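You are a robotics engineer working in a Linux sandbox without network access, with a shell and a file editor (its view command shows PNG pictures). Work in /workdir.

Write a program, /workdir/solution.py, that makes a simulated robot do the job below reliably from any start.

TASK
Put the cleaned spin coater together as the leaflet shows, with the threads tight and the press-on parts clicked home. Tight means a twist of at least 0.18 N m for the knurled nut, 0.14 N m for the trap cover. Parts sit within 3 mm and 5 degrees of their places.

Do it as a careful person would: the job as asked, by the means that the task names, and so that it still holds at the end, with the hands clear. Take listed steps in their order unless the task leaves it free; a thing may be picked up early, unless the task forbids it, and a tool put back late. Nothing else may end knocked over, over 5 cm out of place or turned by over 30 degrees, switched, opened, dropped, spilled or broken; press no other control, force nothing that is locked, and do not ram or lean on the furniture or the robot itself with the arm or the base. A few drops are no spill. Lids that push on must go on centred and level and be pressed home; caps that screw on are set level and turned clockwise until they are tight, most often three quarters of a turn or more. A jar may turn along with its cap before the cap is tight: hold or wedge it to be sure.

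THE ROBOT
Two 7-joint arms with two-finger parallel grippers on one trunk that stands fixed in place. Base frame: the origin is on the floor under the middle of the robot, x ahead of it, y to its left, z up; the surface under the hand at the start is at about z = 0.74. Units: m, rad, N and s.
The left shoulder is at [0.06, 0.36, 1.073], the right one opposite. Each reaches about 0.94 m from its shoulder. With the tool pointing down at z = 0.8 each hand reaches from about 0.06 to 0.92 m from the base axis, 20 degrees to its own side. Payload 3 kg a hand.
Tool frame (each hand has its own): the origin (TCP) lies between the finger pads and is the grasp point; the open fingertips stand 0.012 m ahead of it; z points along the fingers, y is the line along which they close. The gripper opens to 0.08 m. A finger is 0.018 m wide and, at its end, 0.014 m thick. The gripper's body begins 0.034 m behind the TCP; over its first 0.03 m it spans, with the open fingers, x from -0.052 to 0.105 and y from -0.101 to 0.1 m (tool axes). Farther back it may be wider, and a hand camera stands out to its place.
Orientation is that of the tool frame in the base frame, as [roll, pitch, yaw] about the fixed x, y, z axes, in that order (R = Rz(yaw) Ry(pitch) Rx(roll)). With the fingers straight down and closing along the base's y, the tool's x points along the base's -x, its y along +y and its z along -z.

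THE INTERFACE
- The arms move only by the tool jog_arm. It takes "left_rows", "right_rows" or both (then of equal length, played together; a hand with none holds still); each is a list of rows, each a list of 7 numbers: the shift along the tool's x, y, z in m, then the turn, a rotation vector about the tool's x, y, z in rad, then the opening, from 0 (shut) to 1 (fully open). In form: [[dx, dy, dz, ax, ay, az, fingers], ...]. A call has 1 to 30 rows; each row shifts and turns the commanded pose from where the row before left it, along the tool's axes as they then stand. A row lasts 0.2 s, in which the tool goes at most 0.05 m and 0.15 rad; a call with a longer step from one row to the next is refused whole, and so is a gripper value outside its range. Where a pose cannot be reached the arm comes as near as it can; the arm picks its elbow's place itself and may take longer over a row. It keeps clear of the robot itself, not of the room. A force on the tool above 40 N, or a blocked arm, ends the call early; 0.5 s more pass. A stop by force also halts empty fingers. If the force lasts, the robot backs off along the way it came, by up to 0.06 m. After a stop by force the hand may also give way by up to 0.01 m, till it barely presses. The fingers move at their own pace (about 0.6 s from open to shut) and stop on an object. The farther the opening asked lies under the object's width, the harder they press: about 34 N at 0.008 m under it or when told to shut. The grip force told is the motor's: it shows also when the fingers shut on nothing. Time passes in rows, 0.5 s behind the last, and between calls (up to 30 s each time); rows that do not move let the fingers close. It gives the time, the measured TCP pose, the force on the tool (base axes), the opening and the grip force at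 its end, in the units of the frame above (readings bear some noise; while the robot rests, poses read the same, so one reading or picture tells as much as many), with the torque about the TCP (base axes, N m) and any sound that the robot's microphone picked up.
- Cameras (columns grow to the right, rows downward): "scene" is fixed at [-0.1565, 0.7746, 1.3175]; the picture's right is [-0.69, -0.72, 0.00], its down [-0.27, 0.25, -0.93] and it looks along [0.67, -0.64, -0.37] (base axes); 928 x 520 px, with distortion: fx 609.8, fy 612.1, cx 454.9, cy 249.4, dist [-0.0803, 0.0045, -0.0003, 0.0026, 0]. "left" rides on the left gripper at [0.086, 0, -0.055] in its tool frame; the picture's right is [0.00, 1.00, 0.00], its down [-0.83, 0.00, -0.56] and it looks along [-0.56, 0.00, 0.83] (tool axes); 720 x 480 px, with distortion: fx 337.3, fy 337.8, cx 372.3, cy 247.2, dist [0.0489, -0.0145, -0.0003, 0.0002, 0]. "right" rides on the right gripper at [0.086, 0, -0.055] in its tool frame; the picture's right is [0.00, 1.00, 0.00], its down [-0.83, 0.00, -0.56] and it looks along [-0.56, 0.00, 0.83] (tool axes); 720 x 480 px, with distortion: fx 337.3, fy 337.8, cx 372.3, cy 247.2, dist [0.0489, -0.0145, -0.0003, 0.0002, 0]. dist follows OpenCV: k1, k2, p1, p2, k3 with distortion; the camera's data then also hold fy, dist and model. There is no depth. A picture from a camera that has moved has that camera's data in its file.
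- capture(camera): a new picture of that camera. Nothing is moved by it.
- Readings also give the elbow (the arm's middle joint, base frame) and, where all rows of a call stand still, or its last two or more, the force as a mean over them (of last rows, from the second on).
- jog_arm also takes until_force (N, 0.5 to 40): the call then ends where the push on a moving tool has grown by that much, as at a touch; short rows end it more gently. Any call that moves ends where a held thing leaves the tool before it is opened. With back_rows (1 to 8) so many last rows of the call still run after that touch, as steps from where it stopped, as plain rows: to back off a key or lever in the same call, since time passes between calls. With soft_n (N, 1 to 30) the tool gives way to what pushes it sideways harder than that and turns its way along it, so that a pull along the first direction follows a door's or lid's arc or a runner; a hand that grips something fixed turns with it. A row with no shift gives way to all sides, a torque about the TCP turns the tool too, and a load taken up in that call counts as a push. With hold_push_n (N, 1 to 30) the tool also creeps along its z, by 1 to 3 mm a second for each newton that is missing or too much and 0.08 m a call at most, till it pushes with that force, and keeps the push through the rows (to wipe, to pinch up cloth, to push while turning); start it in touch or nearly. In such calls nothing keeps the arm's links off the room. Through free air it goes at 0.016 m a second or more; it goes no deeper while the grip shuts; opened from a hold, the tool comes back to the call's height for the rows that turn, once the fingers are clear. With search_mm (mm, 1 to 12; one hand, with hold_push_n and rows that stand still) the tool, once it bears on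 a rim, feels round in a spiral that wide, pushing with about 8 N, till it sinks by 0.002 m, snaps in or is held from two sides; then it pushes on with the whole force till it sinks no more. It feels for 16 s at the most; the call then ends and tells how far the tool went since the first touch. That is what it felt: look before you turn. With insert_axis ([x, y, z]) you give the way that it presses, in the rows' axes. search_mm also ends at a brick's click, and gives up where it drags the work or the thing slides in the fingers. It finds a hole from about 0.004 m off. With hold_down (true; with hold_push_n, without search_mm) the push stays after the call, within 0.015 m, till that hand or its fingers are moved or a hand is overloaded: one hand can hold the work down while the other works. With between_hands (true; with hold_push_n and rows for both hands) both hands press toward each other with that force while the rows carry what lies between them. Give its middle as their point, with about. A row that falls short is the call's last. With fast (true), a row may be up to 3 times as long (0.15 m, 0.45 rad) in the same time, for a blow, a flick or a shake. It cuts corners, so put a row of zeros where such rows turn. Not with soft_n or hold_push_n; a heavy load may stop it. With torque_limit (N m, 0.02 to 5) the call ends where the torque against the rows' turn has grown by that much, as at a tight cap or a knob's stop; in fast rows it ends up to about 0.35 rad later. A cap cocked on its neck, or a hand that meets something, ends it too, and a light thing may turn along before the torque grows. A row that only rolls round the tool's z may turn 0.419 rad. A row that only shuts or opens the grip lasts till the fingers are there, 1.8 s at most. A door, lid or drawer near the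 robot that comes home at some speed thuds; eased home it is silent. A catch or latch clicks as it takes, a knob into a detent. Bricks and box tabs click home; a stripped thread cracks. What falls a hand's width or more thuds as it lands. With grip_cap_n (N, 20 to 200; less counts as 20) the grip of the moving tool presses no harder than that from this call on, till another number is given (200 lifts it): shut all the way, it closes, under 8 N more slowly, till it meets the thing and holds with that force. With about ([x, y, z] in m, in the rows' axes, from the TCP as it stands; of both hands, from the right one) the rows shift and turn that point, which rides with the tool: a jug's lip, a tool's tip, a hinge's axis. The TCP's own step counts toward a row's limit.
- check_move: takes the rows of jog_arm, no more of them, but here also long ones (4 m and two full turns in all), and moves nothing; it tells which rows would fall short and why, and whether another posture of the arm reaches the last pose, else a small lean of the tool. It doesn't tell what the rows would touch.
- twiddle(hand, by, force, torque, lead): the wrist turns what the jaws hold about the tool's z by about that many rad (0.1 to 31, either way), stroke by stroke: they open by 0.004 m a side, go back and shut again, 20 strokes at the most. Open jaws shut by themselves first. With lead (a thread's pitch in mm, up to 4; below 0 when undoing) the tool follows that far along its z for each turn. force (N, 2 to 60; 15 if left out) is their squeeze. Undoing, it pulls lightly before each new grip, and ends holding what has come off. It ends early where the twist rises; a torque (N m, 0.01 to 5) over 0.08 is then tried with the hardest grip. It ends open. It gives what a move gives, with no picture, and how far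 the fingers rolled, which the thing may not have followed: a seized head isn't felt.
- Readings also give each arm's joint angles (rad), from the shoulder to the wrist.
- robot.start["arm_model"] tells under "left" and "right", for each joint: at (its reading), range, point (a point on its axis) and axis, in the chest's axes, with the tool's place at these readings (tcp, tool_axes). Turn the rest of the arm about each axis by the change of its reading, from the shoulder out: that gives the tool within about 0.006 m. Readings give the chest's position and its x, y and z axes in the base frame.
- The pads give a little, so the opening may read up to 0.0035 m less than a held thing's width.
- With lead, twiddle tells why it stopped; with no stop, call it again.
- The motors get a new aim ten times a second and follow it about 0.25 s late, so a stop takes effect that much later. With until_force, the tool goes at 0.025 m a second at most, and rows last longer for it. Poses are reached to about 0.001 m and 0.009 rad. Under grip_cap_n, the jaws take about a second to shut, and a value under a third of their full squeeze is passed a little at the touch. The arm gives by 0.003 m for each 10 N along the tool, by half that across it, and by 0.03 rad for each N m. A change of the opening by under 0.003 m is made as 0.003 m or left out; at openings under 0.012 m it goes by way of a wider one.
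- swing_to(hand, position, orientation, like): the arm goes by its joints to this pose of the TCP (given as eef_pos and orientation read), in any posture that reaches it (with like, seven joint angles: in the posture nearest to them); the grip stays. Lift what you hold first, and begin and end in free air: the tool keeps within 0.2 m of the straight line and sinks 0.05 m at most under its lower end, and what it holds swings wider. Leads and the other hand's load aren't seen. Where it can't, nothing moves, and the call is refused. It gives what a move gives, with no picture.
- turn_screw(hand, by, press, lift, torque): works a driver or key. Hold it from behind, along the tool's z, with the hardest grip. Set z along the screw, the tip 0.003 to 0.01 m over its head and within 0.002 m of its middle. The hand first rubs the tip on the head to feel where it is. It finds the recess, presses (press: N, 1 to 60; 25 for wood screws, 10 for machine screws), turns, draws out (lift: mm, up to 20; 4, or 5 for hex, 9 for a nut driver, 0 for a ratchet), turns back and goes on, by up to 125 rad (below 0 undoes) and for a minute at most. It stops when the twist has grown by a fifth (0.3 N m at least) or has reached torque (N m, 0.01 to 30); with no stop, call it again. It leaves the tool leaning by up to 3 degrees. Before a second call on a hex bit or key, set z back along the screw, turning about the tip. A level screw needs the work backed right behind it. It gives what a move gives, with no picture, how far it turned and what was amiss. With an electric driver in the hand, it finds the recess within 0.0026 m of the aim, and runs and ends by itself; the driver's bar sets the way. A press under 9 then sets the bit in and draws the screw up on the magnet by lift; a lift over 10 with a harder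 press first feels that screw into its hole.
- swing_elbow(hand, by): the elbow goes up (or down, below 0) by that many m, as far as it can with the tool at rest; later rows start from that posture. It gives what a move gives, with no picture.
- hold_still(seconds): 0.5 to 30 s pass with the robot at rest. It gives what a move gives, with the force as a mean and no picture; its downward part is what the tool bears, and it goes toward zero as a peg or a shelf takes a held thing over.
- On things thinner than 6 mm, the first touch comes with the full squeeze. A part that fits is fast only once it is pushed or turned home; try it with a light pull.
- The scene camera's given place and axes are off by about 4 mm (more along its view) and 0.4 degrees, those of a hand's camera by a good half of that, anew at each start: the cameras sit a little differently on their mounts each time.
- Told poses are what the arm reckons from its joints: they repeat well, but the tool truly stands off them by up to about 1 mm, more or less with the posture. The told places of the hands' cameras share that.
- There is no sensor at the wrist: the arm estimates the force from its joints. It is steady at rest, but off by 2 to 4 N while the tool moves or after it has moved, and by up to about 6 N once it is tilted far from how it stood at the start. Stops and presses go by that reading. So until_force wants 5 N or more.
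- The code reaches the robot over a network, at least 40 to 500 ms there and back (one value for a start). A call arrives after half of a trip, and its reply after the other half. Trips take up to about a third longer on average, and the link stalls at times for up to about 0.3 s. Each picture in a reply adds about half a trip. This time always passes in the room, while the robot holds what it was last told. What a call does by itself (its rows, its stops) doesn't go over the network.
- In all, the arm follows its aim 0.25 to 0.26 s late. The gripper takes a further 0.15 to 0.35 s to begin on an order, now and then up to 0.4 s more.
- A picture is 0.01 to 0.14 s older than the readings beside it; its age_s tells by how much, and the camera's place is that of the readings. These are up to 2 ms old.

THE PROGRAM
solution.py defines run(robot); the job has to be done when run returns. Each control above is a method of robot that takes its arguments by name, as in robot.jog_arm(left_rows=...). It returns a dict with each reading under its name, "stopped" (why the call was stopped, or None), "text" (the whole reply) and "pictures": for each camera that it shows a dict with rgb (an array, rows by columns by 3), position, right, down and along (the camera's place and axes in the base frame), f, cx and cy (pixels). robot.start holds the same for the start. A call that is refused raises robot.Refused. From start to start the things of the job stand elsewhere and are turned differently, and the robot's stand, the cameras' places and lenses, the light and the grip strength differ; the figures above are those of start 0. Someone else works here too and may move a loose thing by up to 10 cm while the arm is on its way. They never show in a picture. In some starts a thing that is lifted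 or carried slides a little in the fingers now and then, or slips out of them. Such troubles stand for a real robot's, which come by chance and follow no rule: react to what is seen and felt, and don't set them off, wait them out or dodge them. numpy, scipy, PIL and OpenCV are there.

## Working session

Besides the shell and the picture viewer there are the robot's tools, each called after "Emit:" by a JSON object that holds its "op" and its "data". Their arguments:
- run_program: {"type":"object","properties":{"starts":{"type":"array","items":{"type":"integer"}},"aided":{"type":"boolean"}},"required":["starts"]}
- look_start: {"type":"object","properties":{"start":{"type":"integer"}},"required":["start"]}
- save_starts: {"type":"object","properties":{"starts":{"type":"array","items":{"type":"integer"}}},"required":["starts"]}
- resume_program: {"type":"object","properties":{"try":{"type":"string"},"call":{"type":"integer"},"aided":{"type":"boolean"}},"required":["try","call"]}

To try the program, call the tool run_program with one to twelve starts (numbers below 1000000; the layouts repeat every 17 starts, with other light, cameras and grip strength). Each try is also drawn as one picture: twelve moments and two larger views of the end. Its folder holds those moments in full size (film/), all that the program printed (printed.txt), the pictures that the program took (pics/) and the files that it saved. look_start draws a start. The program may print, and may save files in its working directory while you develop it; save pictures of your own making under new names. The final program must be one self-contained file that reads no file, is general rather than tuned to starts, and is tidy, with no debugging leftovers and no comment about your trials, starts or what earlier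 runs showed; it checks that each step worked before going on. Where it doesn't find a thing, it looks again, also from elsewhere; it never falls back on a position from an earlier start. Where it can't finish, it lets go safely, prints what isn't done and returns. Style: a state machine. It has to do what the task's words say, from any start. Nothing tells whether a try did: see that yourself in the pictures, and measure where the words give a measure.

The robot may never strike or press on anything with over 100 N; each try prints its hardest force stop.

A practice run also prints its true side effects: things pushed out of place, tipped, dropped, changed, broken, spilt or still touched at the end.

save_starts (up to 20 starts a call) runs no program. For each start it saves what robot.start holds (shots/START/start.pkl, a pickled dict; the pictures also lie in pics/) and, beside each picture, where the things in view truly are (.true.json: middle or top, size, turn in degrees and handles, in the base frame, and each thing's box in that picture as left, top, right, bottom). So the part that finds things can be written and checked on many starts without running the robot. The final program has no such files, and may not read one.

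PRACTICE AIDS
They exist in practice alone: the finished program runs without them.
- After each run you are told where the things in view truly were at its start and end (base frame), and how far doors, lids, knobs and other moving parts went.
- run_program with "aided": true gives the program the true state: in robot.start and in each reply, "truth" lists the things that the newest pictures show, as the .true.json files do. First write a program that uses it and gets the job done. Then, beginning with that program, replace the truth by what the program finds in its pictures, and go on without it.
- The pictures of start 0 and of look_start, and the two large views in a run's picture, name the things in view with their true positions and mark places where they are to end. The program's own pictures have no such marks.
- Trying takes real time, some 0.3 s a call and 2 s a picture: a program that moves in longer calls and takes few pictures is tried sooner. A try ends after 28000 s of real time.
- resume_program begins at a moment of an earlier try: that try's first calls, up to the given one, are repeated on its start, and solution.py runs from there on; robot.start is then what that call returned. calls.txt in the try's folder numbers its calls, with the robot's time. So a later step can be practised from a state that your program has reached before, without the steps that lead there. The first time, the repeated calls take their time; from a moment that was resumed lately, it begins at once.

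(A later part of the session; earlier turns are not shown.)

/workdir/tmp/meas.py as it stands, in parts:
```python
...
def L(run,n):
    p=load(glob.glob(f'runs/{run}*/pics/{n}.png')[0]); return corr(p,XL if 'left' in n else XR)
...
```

Emit:
{"op": "run_program", "data": {"starts": [17,18,20,21,23,25,27,29,30,32]}}

```text
start 17: the program ran to its end; ended at 46 s after 42 calls; force stops 0; side effects: none; picture: runs/007_start17/film.png
truly, at the start (base frame, m): coater base middle [0.66, 0.009, 0.842], turned -87.0 degrees; catch bowl middle [0.722, 0.237, 0.761], turned 0.0 degrees; spindle guard middle [0.679, -0.286, 0.746], turned -167.0 degrees; fragment adapter middle [0.366, -0.317, 0.745], turned 141.0 degrees; splash ring middle [0.818, 0.442, 0.759], turned 104.0 degrees; coater lid middle [0.553, 0.436, 0.753], turned -6.0 degrees; post sleeve middle [0.504, -0.436, 0.769], turned 83.0 degrees; dispense arm middle [0.856, 0.097, 0.748], turned 138.0 degrees; syringe filter middle [0.796, -0.191, 0.762], turned 36.0 degrees; bronze element middle [0.793, -0.421, 0.752], turned -33.0 degrees; waste jar middle [0.67, -0.194, 0.765], turned -28.0 degrees; medium chuck middle [0.804, -0.064, 0.751], turned 144.0 degrees; small chuck middle [0.746, -0.561, 0.751], turned 58.0 degrees; large chuck middle [0.599, -0.303, 0.751], turned 81.0 degrees; knurled nut middle [0.647, -0.498, 0.748], turned 7.0 degrees; resist syringe middle [0.482, -0.171, 0.751], turned -161.0 degrees
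truly, at the end (base frame, m): coater base middle [0.66, 0.009, 0.842], turned -87.0 degrees; catch bowl middle [0.722, 0.237, 0.761], turned 0.0 degrees; spindle guard middle [0.679, -0.286, 0.746], turned -167.0 degrees; fragment adapter middle [0.366, -0.317, 0.745], turned 141.0 degrees; splash ring middle [0.818, 0.442, 0.759], turned 104.0 degrees; coater lid middle [0.553, 0.436, 0.753], turned -6.0 degrees; post sleeve middle [0.504, -0.436, 0.769], turned 83.0 degrees; dispense arm middle [0.856, 0.097, 0.748], turned 138.0 degrees; syringe filter middle [0.796, -0.191, 0.762], turned 36.0 degrees; bronze element middle [0.793, -0.421, 0.752], turned -33.0 degrees; waste jar middle [0.67, -0.194, 0.765], turned -28.0 degrees; medium chuck middle [0.804, -0.064, 0.751], turned 144.0 degrees; small chuck middle [0.746, -0.561, 0.751], turned 58.0 degrees; large chuck middle [0.599, -0.303, 0.751], turned 81.0 degrees; knurled nut middle [0.647, -0.498, 0.748], turned 7.0 degrees; resist syringe middle [0.482, -0.171, 0.751], turned -161.0 degrees

start 18: the program ran to its end; ended at 55 s after 42 calls; force stops 0; side effects: none; picture: runs/007_start18/film.png
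truly, at the start (base frame, m): coater base middle [0.486, 0.2, 0.842], turned -14.0 degrees; catch bowl middle [0.571, 0.494, 0.761], turned -78.0 degrees; spindle guard middle [0.749, 0.115, 0.746], turned 136.0 degrees; fragment adapter middle [0.366, 0.028, 0.745], turned -94.0 degrees; splash ring middle [0.831, 0.368, 0.759], turned -157.0 degrees; coater lid middle [0.409, 0.714, 0.753], turned -105.0 degrees; post sleeve middle [0.671, -0.288, 0.769], turned -37.0 degrees; dispense arm middle [0.661, 0.673, 0.748], turned -22.0 degrees; syringe filter middle [0.626, -0.149, 0.762], turned -150.0 degrees; bronze element middle [0.559, -0.098, 0.752], turned 106.0 degrees; waste jar middle [0.518, -0.025, 0.765], turned -60.0 degrees; medium chuck middle [0.672, -0.211, 0.751], turned -42.0 degrees; large chuck middle [0.599, -0.027, 0.751], turned -85.0 degrees; knurled nut middle [0.729, 0.046, 0.748], turned -106.0 degrees; syringe head middle [0.577, -0.226, 0.751], turned -13.0 degrees; trap cover middle [0.689, 0.27, 0.761], turned -3.0 degrees
truly, at the end (base frame, m): coater base middle [0.486, 0.2, 0.842], turned -14.0 degrees; catch bowl middle [0.571, 0.494, 0.761], turned -78.0 degrees; spindle guard middle [0.749, 0.115, 0.746], turned 136.0 degrees; fragment adapter middle [0.366, 0.028, 0.745], turned -94.0 degrees; splash ring middle [0.831, 0.368, 0.759], turned -157.0 degrees; coater lid middle [0.409, 0.714, 0.753], turned -105.0 degrees; post sleeve middle [0.671, -0.288, 0.769], turned -37.0 degrees; dispense arm middle [0.661, 0.673, 0.748], turned -22.0 degrees; syringe filter middle [0.626, -0.149, 0.762], turned -150.0 degrees; bronze element middle [0.559, -0.098, 0.752], turned 106.0 degrees; waste jar middle [0.518, -0.025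, 0.765], turned -60.0 degrees; medium chuck middle [0.672, -0.211, 0.751], turned -42.0 degrees; small chuck middle [0.441, -0.14, 0.751], turned -46.0 degrees; large chuck middle [0.599, -0.027, 0.751], turned -85.0 degrees; knurled nut middle [0.729, 0.046, 0.748], turned -106.0 degrees; resist syringe middle [0.335, -0.172, 0.751], turned 81.0 degrees

start 20: the program ran to its end; ended at 56 s after 42 calls; force stops 0; side effects: none; picture: runs/007_start20/film.png
truly, at the start (base frame, m): coater base middle [0.856, -0.218, 0.842], turned -15.0 degrees; catch bowl middle [0.466, -0.18, 0.761], turned 89.0 degrees; spindle guard middle [0.61, -0.014, 0.746], turned -78.0 degrees; fragment adapter middle [0.843, 0.033, 0.745], turned 43.0 degrees; splash ring middle [0.53, -0.331, 0.759], turned 90.0 degrees; coater lid middle [0.693, -0.416, 0.753], turned -101.0 degrees; post sleeve middle [0.681, 0.268, 0.769], turned 11.0 degrees; dispense arm middle [0.49, -0.452, 0.748], turned -23.0 degrees; syringe filter middle [0.684, -0.042, 0.762], turned 40.0 degrees; bronze element middle [0.606, 0.097, 0.752], turned 94.0 degrees; waste jar middle [0.69, 0.414, 0.765], turned 0.0 degrees; medium chuck middle [0.748, 0.367, 0.751], turned -77.0 degrees; small chuck middle [0.612, 0.301, 0.751], turned -176.0 degrees; large chuck middle [0.482, -0.056, 0.751], turned -39.0 degrees; knurled nut middle [0.603, 0.242, 0.748], turned 135.0 degrees; resist syringe middle [0.527, 0.085, 0.751], turned 170.0 degrees
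truly, at the end (base frame, m): coater base middle [0.856, -0.218, 0.842], turned -15.0 degrees; catch bowl middle [0.466, -0.18, 0.761], turned 89.0 degrees; spindle guard middle [0.61, -0.014, 0.746], turned -78.0 degrees; fragment adapter middle [0.843, 0.033, 0.745], turned 43.0 degrees; splash ring middle [0.53, -0.331, 0.759], turned 90.0 degrees; coater lid middle [0.693, -0.416, 0.753], turned -101.0 degrees; post sleeve middle [0.681, 0.268, 0.769], turned 11.0 degrees; dispense arm middle [0.49, -0.452, 0.748], turned -23.0 degrees; syringe filter middle [0.684, -0.042, 0.762], turned 40.0 degrees; bronze element middle [0.606, 0.097, 0.752], turned 94.0 degrees; waste jar middle [0.69, 0.414, 0.765], turned 0.0 degrees; medium chuck middle [0.748, 0.367, 0.751], turned -77.0 degrees; small chuck middle [0.612, 0.301, 0.751], turned -176.0 degrees; large chuck middle [0.482, -0.056, 0.751], turned -39.0 degrees; knurled nut middle [0.603, 0.242, 0.748], turned 135.0 degrees; resist syringe middle [0.527, 0.085, 0.751], turned 170.0 degrees

start 21: the program ran to its end; ended at 59 s after 42 calls; force stops 0; side effects: none; picture: runs/007_start21/film.png
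truly, at the start (base frame, m): coater base middle [0.585, 0.091, 0.842], turned -90.0 degrees; catch bowl middle [0.522, 0.338, 0.761], turned -80.0 degrees; spindle guard middle [0.668, -0.196, 0.746], turned -84.0 degrees; fragment adapter middle [0.76, 0.099, 0.745], turned 75.0 degrees; splash ring middle [0.833, 0.272, 0.759], turned -107.0 degrees; coater lid middle [0.591, 0.567, 0.753], turned -155.0 degrees; post sleeve middle [0.422, 0.015, 0.769], turned 135.0 degrees; dispense arm middle [0.803, 0.457, 0.748], turned 164.0 degrees; syringe filter middle [0.781, -0.136, 0.766], turned -96.0 degrees; bronze element middle [0.723, -0.071, 0.752], turned -19.0 degrees; waste jar middle [0.597, -0.267, 0.765], turned -76.0 degrees; large chuck middle [0.554, -0.143, 0.751], turned 88.0 degrees; knurled nut middle [0.638, -0.099, 0.748], turned 111.0 degrees; resist syringe middle [0.558, -0.341, 0.751], turned -31.0 degrees; trap cover middle [0.745, 0.006, 0.761], turned 142.0 degrees; speed knob middle [0.689, -0.127, 0.749], turned -34.0 degrees
truly, at the end (base frame, m): coater base middle [0.585, 0.091, 0.842], turned -90.0 degrees; catch bowl middle [0.522, 0.338, 0.761], turned -80.0 degrees; spindle guard middle [0.668, -0.196, 0.746], turned -84.0 degrees; fragment adapter middle [0.76, 0.099, 0.745], turned 75.0 degrees; splash ring middle [0.833, 0.272, 0.759], turned -107.0 degrees; coater lid middle [0.591, 0.567, 0.753], turned -155.0 degrees; post sleeve middle [0.422, 0.015, 0.769], turned 135.0 degrees; dispense arm middle [0.803, 0.457, 0.748], turned 164.0 degrees; syringe filter middle [0.781, -0.136, 0.766], turned -96.0 degrees; bronze element middle [0.723, -0.071, 0.752], turned -19.0 degrees; waste jar middle [0.597, -0.267,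 0.765], turned -76.0 degrees; medium chuck middle [0.448, 0.126, 0.751], turned -51.0 degrees; small chuck middle [0.37, -0.199, 0.751], turned 50.0 degrees; large chuck middle [0.554, -0.143, 0.751], turned 88.0 degrees; knurled nut middle [0.638, -0.099, 0.748], turned 111.0 degrees; resist syringe middle [0.558, -0.341, 0.751], turned -31.0 degrees

start 23: the program ran to its end; ended at 52 s after 42 calls; force stops 0; side effects: none; picture: runs/007_start23/film.png
truly, at the start (base frame, m): coater base middle [0.584, 0.164, 0.842], turned 28.0 degrees; catch bowl middle [0.642, 0.439, 0.761], turned -147.0 degrees; spindle guard middle [0.748, -0.065, 0.746], turned 17.0 degrees; fragment adapter middle [0.849, 0.185, 0.745], turned -82.0 degrees; splash ring middle [0.916, 0.396, 0.759], turned -113.0 degrees; coater lid middle [0.522, 0.625, 0.753], turned 111.0 degrees; post sleeve middle [0.806, -0.352, 0.769], turned 108.0 degrees; dispense arm middle [0.748, 0.6, 0.748], turned 156.0 degrees; syringe filter middle [0.63, -0.021, 0.762], turned 124.0 degrees; bronze element middle [0.785, 0.056, 0.752], turned 4.0 degrees; waste jar middle [0.857, 0.082, 0.765], turned -17.0 degrees; medium chuck middle [0.694, -0.327, 0.751], turned 83.0 degrees; small chuck middle [0.645, -0.165, 0.751], turned -175.0 degrees; large chuck middle [0.409, -0.023, 0.751], turned -92.0 degrees; knurled nut middle [0.566, -0.046, 0.748], turned -14.0 degrees; resist syringe middle [0.636, -0.254, 0.751], turned 143.0 degrees
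truly, at the end (base frame, m): coater base middle [0.584, 0.164, 0.842], turned 28.0 degrees; catch bowl middle [0.642, 0.439, 0.761], turned -147.0 degrees; spindle guard middle [0.748, -0.065, 0.746], turned 17.0 degrees; fragment adapter middle [0.849, 0.185, 0.745], turned -82.0 degrees; splash ring middle [0.916, 0.396, 0.759], turned -113.0 degrees; coater lid middle [0.522, 0.625, 0.753], turned 111.0 degrees; post sleeve middle [0.806, -0.352, 0.769], turned 108.0 degrees; dispense arm middle [0.748, 0.6, 0.748], turned 156.0 degrees; syringe filter middle [0.63, -0.021, 0.762], turned 124.0 degrees; bronze element middle [0.785, 0.056, 0.752], turned 4.0 degrees; waste jar middle [0.857, 0.082, 0.765], turned -17.0 degrees; medium chuck middle [0.694, -0.327, 0.751], turned 83.0 degrees; small chuck middle [0.645, -0.165, 0.751], turned -175.0 degrees; large chuck middle [0.409, -0.023, 0.751], turned -92.0 degrees; knurled nut middle [0.566, -0.046, 0.748], turned -14.0 degrees; resist syringe middle [0.636, -0.254, 0.751], turned 143.0 degrees

start 25: the program ran to its end; ended at 57 s after 42 calls; force stops 0; side effects: none; picture: runs/007_start25/film.png
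truly, at the start (base frame, m): coater base middle [0.561, 0.037, 0.842], turned -180.0 degrees; catch bowl middle [0.611, 0.234, 0.761], turned -103.0 degrees; spindle guard middle [0.654, -0.213, 0.746], turned 152.0 degrees; fragment adapter middle [0.568, -0.413, 0.745], turned -104.0 degrees; splash ring middle [0.892, 0.186, 0.759], turned 9.0 degrees; coater lid middle [0.558, 0.482, 0.753], turned 107.0 degrees; post sleeve middle [0.756, -0.503, 0.769], turned 87.0 degrees; dispense arm middle [0.824, 0.423, 0.748], turned -3.0 degrees; syringe filter middle [0.759, 0.167, 0.762], turned -22.0 degrees; bronze element middle [0.506, -0.259, 0.752], turned 98.0 degrees; waste jar middle [0.645, -0.537, 0.765], turned -25.0 degrees; medium chuck middle [0.503, -0.152, 0.751], turned -174.0 degrees; small chuck middle [0.54, -0.337, 0.751], turned -135.0 degrees; large chuck middle [0.806, -0.109, 0.751], turned -155.0 degrees; knurled nut middle [0.361, -0.3, 0.748], turned 53.0 degrees; resist syringe middle [0.795, -0.424, 0.751], turned 41.0 degrees
truly, at the end (base frame, m): coater base middle [0.561, 0.037, 0.842], turned -180.0 degrees; catch bowl middle [0.611, 0.234, 0.761], turned -103.0 degrees; spindle guard middle [0.654, -0.213, 0.746], turned 152.0 degrees; fragment adapter middle [0.568, -0.413, 0.745], turned -104.0 degrees; splash ring middle [0.892, 0.186, 0.759], turned 9.0 degrees; coater lid middle [0.558, 0.482, 0.753], turned 107.0 degrees; post sleeve middle [0.756, -0.503, 0.769], turned 87.0 degrees; dispense arm middle [0.824, 0.423, 0.748], turned -3.0 degrees; syringe filter middle [0.759, 0.167, 0.762], turned -22.0 degrees; bronze element middle [0.506, -0.259, 0.752], turned 98.0 degrees; waste jar middle [0.645, -0.537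, 0.765], turned -25.0 degrees; medium chuck middle [0.503, -0.152, 0.751], turned -174.0 degrees; small chuck middle [0.54, -0.337, 0.751], turned -135.0 degrees; large chuck middle [0.806, -0.109, 0.751], turned -155.0 degrees; knurled nut middle [0.361, -0.3, 0.748], turned 53.0 degrees; resist syringe middle [0.795, -0.424, 0.751], turned 41.0 degrees

start 27: the program ran to its end; ended at 52 s after 42 calls; force stops 0; side effects: none; picture: runs/007_start27/film.png
truly, at the start (base frame, m): coater base middle [0.585, 0.091, 0.842], turned -90.0 degrees; catch bowl middle [0.511, 0.315, 0.761], turned -177.0 degrees; spindle guard middle [0.388, -0.035, 0.746], turned 171.0 degrees; fragment adapter middle [0.754, 0.036, 0.745], turned 98.0 degrees; splash ring middle [0.899, 0.376, 0.759], turned -78.0 degrees; coater lid middle [0.447, 0.532, 0.753], turned 61.0 degrees; post sleeve middle [0.612, -0.234, 0.769], turned 48.0 degrees; dispense arm middle [0.569, 0.522, 0.748], turned -64.0 degrees; syringe filter middle [0.586, -0.153, 0.762], turned -158.0 degrees; bronze element middle [0.456, -0.457, 0.752], turned -77.0 degrees; waste jar middle [0.539, -0.26, 0.765], turned -3.0 degrees; medium chuck middle [0.686, -0.332, 0.751], turned 151.0 degrees; small chuck middle [0.571, -0.352, 0.751], turned -66.0 degrees; large chuck middle [0.4, 0.123, 0.751], turned -127.0 degrees; knurled nut middle [0.472, -0.236, 0.748], turned -40.0 degrees; resist syringe middle [0.508, -0.128, 0.751], turned -35.0 degrees
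truly, at the end (base frame, m): coater base middle [0.585, 0.091, 0.842], turned -90.0 degrees; catch bowl middle [0.511, 0.315, 0.761], turned -177.0 degrees; spindle guard middle [0.388, -0.035, 0.746], turned 171.0 degrees; fragment adapter middle [0.754, 0.036, 0.745], turned 98.0 degrees; splash ring middle [0.899, 0.376, 0.759], turned -78.0 degrees; coater lid middle [0.447, 0.532, 0.753], turned 61.0 degrees; post sleeve middle [0.612, -0.234, 0.769], turned 48.0 degrees; dispense arm middle [0.569, 0.522, 0.748], turned -64.0 degrees; syringe filter middle [0.586, -0.153, 0.762], turned -158.0 degrees; bronze element middle [0.456, -0.457, 0.752], turned -77.0 degrees; waste jar middle [0.539, -0.26, 0.765], turned -3.0 degrees; medium chuck middle [0.686, -0.332, 0.751], turned 151.0 degrees; small chuck middle [0.571, -0.352, 0.751], turned -66.0 degrees; large chuck middle [0.4, 0.123, 0.751], turned -127.0 degrees; knurled nut middle [0.472, -0.236, 0.748], turned -40.0 degrees; resist syringe middle [0.508, -0.128, 0.751], turned -35.0 degrees

start 29: the program ran to its end; ended at 46 s after 42 calls; force stops 0; side effects: none; picture: runs/007_start29/film.png
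truly, at the start (base frame, m): coater base middle [0.459, 0.113, 0.842], turned -63.0 degrees; catch bowl middle [0.533, 0.417, 0.761], turned -94.0 degrees; spindle guard middle [0.523, -0.108, 0.746], turned 12.0 degrees; fragment adapter middle [0.622, -0.206, 0.745], turned 107.0 degrees; splash ring middle [0.725, 0.396, 0.759], turned 120.0 degrees; coater lid middle [0.461, 0.567, 0.753], turned 18.0 degrees; post sleeve middle [0.561, -0.345, 0.769], turned 171.0 degrees; dispense arm middle [0.626, 0.552, 0.748], turned -179.0 degrees; syringe filter middle [0.747, 0.123, 0.762], turned -93.0 degrees; bronze element middle [0.643, 0.163, 0.752], turned 138.0 degrees; waste jar middle [0.685, 0.043, 0.765], turned 41.0 degrees; medium chuck middle [0.674, 0.111, 0.751], turned -29.0 degrees; small chuck middle [0.686, -0.219, 0.751], turned 66.0 degrees; knurled nut middle [0.427, -0.163, 0.748], turned 172.0 degrees; resist syringe middle [0.758, -0.247, 0.751], turned 172.0 degrees; syringe head middle [0.517, -0.185, 0.751], turned -116.0 degrees
truly, at the end (base frame, m): coater base middle [0.459, 0.113, 0.842], turned -63.0 degrees; catch bowl middle [0.533, 0.417, 0.761], turned -94.0 degrees; spindle guard middle [0.523, -0.108, 0.746], turned 12.0 degrees; fragment adapter middle [0.622, -0.206, 0.745], turned 107.0 degrees; splash ring middle [0.725, 0.396, 0.759], turned 120.0 degrees; coater lid middle [0.461, 0.567, 0.753], turned 18.0 degrees; post sleeve middle [0.561, -0.345, 0.769], turned 171.0 degrees; dispense arm middle [0.626, 0.552, 0.748], turned -179.0 degrees; syringe filter middle [0.747, 0.123, 0.762], turned -93.0 degrees; bronze element middle [0.643, 0.163, 0.752], turned 138.0 degrees; waste jar middle [0.685, 0.043,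 0.765], turned 41.0 degrees; medium chuck middle [0.674, 0.111, 0.751], turned -29.0 degrees; small chuck middle [0.686, -0.219, 0.751], turned 66.0 degrees; large chuck middle [0.381, -0.39, 0.751], turned -3.0 degrees; knurled nut middle [0.427, -0.163, 0.748], turned 172.0 degrees; resist syringe middle [0.758, -0.247, 0.751], turned 172.0 degrees

start 30: the program ran to its end; ended at 55 s after 42 calls; force stops 0; side effects: none; picture: runs/007_start30/film.png
truly, at the start (base frame, m): coater base middle [0.424, -0.096, 0.842], turned -177.0 degrees; catch bowl middle [0.449, 0.126, 0.761], turned -108.0 degrees; spindle guard middle [0.572, -0.464, 0.746], turned 157.0 degrees; fragment adapter middle [0.805, -0.023, 0.745], turned -14.0 degrees; splash ring middle [0.765, 0.14, 0.759], turned -118.0 degrees; coater lid middle [0.421, 0.314, 0.753], turned -30.0 degrees; post sleeve middle [0.583, -0.538, 0.769], turned 85.0 degrees; dispense arm middle [0.667, 0.414, 0.748], turned -65.0 degrees; syringe filter middle [0.73, -0.012, 0.762], turned 66.0 degrees; bronze element middle [0.651, -0.337, 0.752], turned 163.0 degrees; waste jar middle [0.759, -0.545, 0.765], turned 45.0 degrees; medium chuck middle [0.506, -0.341, 0.751], turned 119.0 degrees; small chuck middle [0.466, -0.424, 0.751], turned 173.0 degrees; large chuck middle [0.662, -0.2, 0.751], turned -111.0 degrees; knurled nut middle [0.41, -0.429, 0.748], turned -112.0 degrees; resist syringe middle [0.571, -0.59, 0.751], turned -13.0 degrees
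truly, at the end (base frame, m): coater base middle [0.424, -0.096, 0.842], turned -177.0 degrees; catch bowl middle [0.449, 0.126, 0.761], turned -108.0 degrees; spindle guard middle [0.572, -0.464, 0.746], turned 157.0 degrees; fragment adapter middle [0.805, -0.023, 0.745], turned -14.0 degrees; splash ring middle [0.765, 0.14, 0.759], turned -118.0 degrees; coater lid middle [0.421, 0.314, 0.753], turned -30.0 degrees; post sleeve middle [0.583, -0.538, 0.769], turned 85.0 degrees; dispense arm middle [0.667, 0.414, 0.748], turned -65.0 degrees; syringe filter middle [0.73, -0.012, 0.762], turned 66.0 degrees; bronze element middle [0.651, -0.337, 0.752], turned 163.0 degrees; waste jar middle [0.759, -0.545, 0.765], turned 45.0 degrees; medium chuck middle [0.506, -0.341, 0.751], turned 119.0 degrees; small chuck middle [0.466, -0.424, 0.751], turned 173.0 degrees; large chuck middle [0.662, -0.2, 0.751], turned -111.0 degrees; knurled nut middle [0.41, -0.429, 0.748], turned -112.0 degrees; resist syringe middle [0.571, -0.59, 0.751], turned -13.0 degrees

start 32: the program ran to its end; ended at 57 s after 42 calls; force stops 0; side effects: none; picture: runs/007_start32/film.png
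truly, at the start (base frame, m): coater base middle [0.463, 0.091, 0.842], turned 5.0 degrees; catch bowl middle [0.555, 0.281, 0.761], turned -90.0 degrees; spindle guard middle [0.59, -0.26, 0.746], turned -146.0 degrees; fragment adapter middle [0.667, -0.132, 0.745], turned 9.0 degrees; splash ring middle [0.798, 0.288, 0.759], turned -93.0 degrees; coater lid middle [0.468, 0.438, 0.753], turned -44.0 degrees; post sleeve middle [0.659, -0.303, 0.769], turned -52.0 degrees; dispense arm middle [0.693, 0.447, 0.748], turned 8.0 degrees; syringe filter middle [0.848, 0.057, 0.762], turned 72.0 degrees; bronze element middle [0.601, -0.057, 0.752], turned -143.0 degrees; waste jar middle [0.563, -0.398, 0.765], turned 4.0 degrees; medium chuck middle [0.7, -0.453, 0.751], turned -102.0 degrees; small chuck middle [0.483, -0.156, 0.751], turned 110.0 degrees; large chuck middle [0.764, -0.019, 0.751], turned -109.0 degrees; knurled nut middle [0.416, -0.097, 0.748], turned 158.0 degrees; resist syringe middle [0.512, -0.095, 0.751], turned -8.0 degrees
truly, at the end (base frame, m): coater base middle [0.463, 0.091, 0.842], turned 5.0 degrees; catch bowl middle [0.555, 0.281, 0.761], turned -90.0 degrees; spindle guard middle [0.59, -0.26, 0.746], turned -146.0 degrees; fragment adapter middle [0.667, -0.132, 0.745], turned 9.0 degrees; splash ring middle [0.798, 0.288, 0.759], turned -93.0 degrees; coater lid middle [0.468, 0.438, 0.753], turned -44.0 degrees; post sleeve middle [0.659, -0.303, 0.769], turned -52.0 degrees; dispense arm middle [0.693, 0.447, 0.748], turned 8.0 degrees; syringe filter middle [0.848, 0.057, 0.762], turned 72.0 degrees; bronze element middle [0.601, -0.057, 0.752], turned -143.0 degrees; waste jar middle [0.563, -0.398, 0.765], turned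 4.0 degrees; medium chuck middle [0.7, -0.453, 0.751], turned -102.0 degrees; small chuck middle [0.483, -0.156, 0.751], turned 110.0 degrees; large chuck middle [0.764, -0.019, 0.751], turned -109.0 degrees; knurled nut middle [0.416, -0.097, 0.748], turned 158.0 degrees; resist syringe middle [0.512, -0.095, 0.751], turned -8.0 degrees
```

```bash
ls /workdir/runs
```

```text
002_start1
003_start9
004_start9
005_start9
006_start9
007_start17
007_start18
007_start20
007_start21
007_start23
007_start25
007_start27
007_start29
007_start30
007_start32
```

```bash
cd /workdir
cat > tmp/m2.py <<'E'
from meas import *
from scipy.ndimage import maximum_filter
from scipy.optimize import minimize
def field(p):
    if 'F' not in p:
        im=cv2.GaussianBlur(p['rgb'].astype('f4'),(0,0),.6); gx=cv2.Sobel(im,-1,1,0,ksize=3)/8; gy=cv2.Sobel(im,-1,0,1,ksize=3)/8
        a=(gx*gx).sum(2);b=(gy*gy).sum(2);c=(gx*gy).sum(2); m=np.sqrt(a+b)+1e-6
        p['F']=np.dstack([a-b,2*c])/(m*(m+8))[...,None]
    return p['F']
def pj(p,X):
    c=(X-p['position'])@Rc(p); x=c[...,0]/c[...,2]; y=c[...,1]/c[...,2]; r=x*x+y*y; k=p['dist']; f=1+k[0]*r+k[1]*r*r
    return np.stack([p['cx']+p['f']*(x*f+2*k[2]*x*y+k[3]*(r+2*x*x)),p['cy']+p['fy']*(y*f+k[2]*(r+2*y*y)+2*k[3]*x*y)],-1)
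def sc(views,xy,r,h):
    out=0
    for p in views:
        d=p['position'][:2]-xy; th=np.arctan2(d[1],d[0])+np.linspace(-np.pi,np.pi,48,endpoint=False)
        f=lambda th: pj(p,np.stack([xy[0]+r[:,None]*np.cos(th)/1e3,xy[1]+r[:,None]*np.sin(th)/1e3,.74+h[:,None]/1e3+0*th],-1))
        uv=f(th); t=f(th+.01)-uv; a=2*np.arctan2(t[...,1],t[...,0])
        v=np.vstack([cv2.remap(field(p),u.astype('f4'),None,cv2.INTER_LINEAR) for u in np.array_split(uv,len(uv)//30000+1)])
        out=out+np.maximum(-(v[...,0]*np.cos(a)+v[...,1]*np.sin(a)),-.05).mean(1)
    return out/len(views)
def peaks(views,xy,rr,hh,n=7,step=.25):
    R,H=np.meshgrid(np.arange(*rr,step),np.arange(*hh,step)); S=sc(views,xy,R.ravel(),H.ravel()).reshape(R.shape)
    k=np.argwhere(S==maximum_filter(S,(9,5))); k=k[np.argsort(-S[tuple(k.T)])][:n]
    return R[tuple(k.T)],H[tuple(k.T)],S[tuple(k.T)]
def go(name,views,xy,rr,hh,n=7,loc=None):
    xy=np.array(xy,float)
    for it in range(3):
        r,h,s=peaks(views,xy,rr,hh,3,.5)
        o=minimize(lambda x:-sc(views,xy+x[:2]/1e3,r+x[2:5],h+x[5:8]).sum(),np.zeros(8),method='Nelder-Mead',options=dict(initial_simplex=np.vstack([np.zeros(8),np.eye(8)*.7]),xatol=.03,fatol=1e-4)); xy=xy+o.x[:2]/1e3
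    r,h,s=peaks(views,xy,rr,hh,n); print(name,(xy*1000 if loc is None else loc(xy)),' '.join('(%.1f,%.1f|%d)'%(a,b,c*100) for a,b,c in sorted(zip(r,h,s),key=lambda t:-t[1])))
if __name__=='__main__':
    V=lambda *a:[L(*v.split(':')) for v in a]
    go('ring',V('006:032_left','006:037_left','005:031_left','005:003_left'),(.7815,.3485),(38,70),(0,42),9)
    go('guard',V('006:082_left','006:011_left'),(.3777,.1925),(4,28),(-1,14),5)
    go('adapter',V('006:128_right','006:334_right','004:000_right'),(.688,-.367),(2,31),(-1,13))
    go('filter',V('006:171_right','006:300_right','006:334_right'),(.774,-.287),(2,17),(-1,46),8)
    go('jar',V('006:214_right','005:023_left','005:025_left','005:031_left'),(.531,-.0695),(12,22),(-1,52),9)
    go('cover',V('006:330_right','006:255_right','004:000_right'),(.5725,-.323),(15,21),(-1,44),5)
    go('knob',V('006:390_left','005:031_left','003:008_left','006:037_left'),(.7505,.1155),(9,14),(-1,20),4)
    go('large',V('006:275_right','006:218_right'),(.481,-.1725),(5,27),(12,24),8)
    go('medium',V('006:234_left','005:023_left','005:025_left'),(.4255,.0226),(3,18),(12,24),8)
    B=V(*['005:%03d_left'%i for i in (3,6,8,11,13,18,21,23,25,28,31,34)])
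    a=np.radians(-86.8); Rb=np.array([[np.cos(a),-np.sin(a)],[np.sin(a),np.cos(a)]]); c=np.array([.5785,.1432])
    loc=lambda xy:(xy-c)@Rb*1000
    for n,xy,rr,hh in (('spindle',(.5764,.2012),(2,20),(60,110)),('post',(.5819,.0966),(7,15),(60,125)),('ring',(.5676,.0333),(18,28),(60,80)),('trap',(.6413,.037),(8,18),(60,80)),('rpm',(.5178,.0306),(1.5,9),(60,80)),('p15',(.5211,.0936),(1.5,6),(60,78)),('p32',(.641,.1003),(1.5,6),(60,78))):
        go(n,B,xy,rr,hh,7 if n=='spindle' else 4,loc)
E
python3 tmp/m2.py
```

```text
ring [781.94 349.29] (45.8,38.8|72) (42.0,38.0|83) (48.0,32.8|42) (49.8,30.8|41) (41.5,26.5|60) (43.2,23.8|64) (67.2,9.2|73) (64.5,3.8|42) (67.2,2.5|46)
guard [377.76 192.6 ] (24.0,12.5|73) (6.5,12.0|90) (26.0,10.0|87) (26.5,1.5|36) (17.0,-0.5|27)
adapter [ 686.86 -366.53] (14.8,12.8|2) (12.8,12.5|1) (6.0,11.5|85) (2.5,11.5|69) (28.5,10.5|85) (18.2,8.2|1) (2.0,5.0|22)
filter [ 773.71 -286.76] (7.0,44.8|44) (3.2,43.5|56) (5.0,42.0|35) (10.8,40.2|35) (9.0,37.8|27) (7.0,35.0|25) (15.2,34.8|55) (4.2,2.5|26)
jar [530.82 -69.36] (13.0,50.5|56) (14.0,49.5|55) (16.0,40.5|34) (20.0,36.2|43) (20.5,34.0|51) (20.8,28.8|27) (20.5,15.8|41) (17.0,12.8|26) (19.8,1.8|30)
cover [ 571.98 -323.06] (17.5,43.0|66) (18.2,42.0|68) (19.5,26.8|18) (20.5,26.5|19) (19.0,23.0|18)Traceback (most recent call last):
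  File "/workdir/tmp/m2.py", line 40, in <module>
    go('knob',V('006:390_left','005:031_left','003:008_left','006:037_left'),(.7505,.1155),(9,14),(-1,20),4)
    ~~^^^^^^^^^^^^^^^^^^^^^^^^^^^^^^^^^^^^^^^^^^^^^^^^^^^^^^^^^^^^^^^^^^^^^^^^^^^^^^^^^^^^^^^^^^^^^^^^^^^^^^
  File "/workdir/tmp/m2.py", line 30, in go
    o=minimize(lambda x:-sc(views,xy+x[:2]/1e3,r+x[2:5],h+x[5:8]).sum(),np.zeros(8),method='Nelder-Mead',options=dict(initial_simplex=np.vstack([np.zeros(8),np.eye(8)*.7]),xatol=.03,fatol=1e-4)); xy=xy+o.x[:2]/1e3
    res = _minimize_neldermead(fun, x0, args, callback, bounds=bounds,
                               **options)
    fsim[k] = func(sim[k])
              ~~~~^^^^^^^^
    fx = function(np.copy(x), *(wrapper_args + args))
  File "/workdir/tmp/m2.py", line 30, in <lambda>
    o=minimize(lambda x:-sc(views,xy+x[:2]/1e3,r+x[2:5],h+x[5:8]).sum(),np.zeros(8),method='Nelder-Mead',options=dict(initial_simplex=np.vstack([np.zeros(8),np.eye(8)*.7]),xatol=.03,fatol=1e-4)); xy=xy+o.x[:2]/1e3
                                               ~^~~~~~~
ValueError: operands could not be broadcast together with shapes (2,) (3,) 
```

```bash
cd /workdir; ls; ls tmp src runs; cat src/a_geometry.py
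```

```text
pics
runs
shots
solution.py
src
start0
tmp
runs:
002_start1
003_start9
004_start9
005_start9
006_start9
007_start17
007_start18
007_start20
007_start21
007_start23
007_start25
007_start27
007_start29
007_start30
007_start32

src:
a_geometry.py

tmp:
a.png
ba.py
base_explore.py
cam.py
coll.py
leaf0.png
leaf1.png
leaf2.png
m1.py
m2.py
meas.py
mont.py
sheet.py
sheet0.png
sheet1.png
sheet2.png
sheet3.png
sheet4.png
sheet5.png
import itertools
from dataclasses import dataclass, field

import cv2
import numpy as np
from scipy.optimize import least_squares, linear_sum_assignment
from scipy.spatial.transform import Rotation

MM = 1e-3
UP = np.array([0.0, 0.0, 1.0])


# --------------------------------------------------------------------------------------
# Frames
# --------------------------------------------------------------------------------------

def turn(vector):
    """Rotation matrix of a rotation vector."""
    return cv2.Rodrigues(np.asarray(vector, float))[0]


def turn_vector(matrix):
    return Rotation.from_matrix(matrix).as_rotvec()


def frame(position=(0, 0, 0), rotation=None):
    pose = np.eye(4)
    pose[:3, 3] = position
    if rotation is not None:
        pose[:3, :3] = rotation
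    return pose


def upright(x, y, z, yaw=0.0):
    return frame((x, y, z), turn(yaw * UP))


def shifted(pose, shift):
    return frame(pose[:3, 3] + shift, pose[:3, :3])


def inverse(pose):
    return frame(-pose[:3, 3] @ pose[:3, :3], pose[:3, :3].T)


def carry(pose, points):
    """Points given in the frame `pose`, expressed in its parent frame."""
    return np.asarray(points) @ pose[:3, :3].T + pose[:3, 3]


def unit(vectors):
    return vectors / np.maximum(np.linalg.norm(vectors, axis=-1, keepdims=True), 1e-12)


def wrap(angle):
    return (angle + np.pi) % (2 * np.pi) - np.pi


def heading(pose):
    return np.arctan2(pose[1, 0], pose[0, 0])


def angle_between(a, b):
    return np.arctan2(np.linalg.norm(np.cross(a, b)), np.dot(a, b))


def turn_onto(a, b):
    """The smallest rotation that takes direction a to direction b."""
    return turn(unit(np.cross(a, b)) * angle_between(a, b))
```

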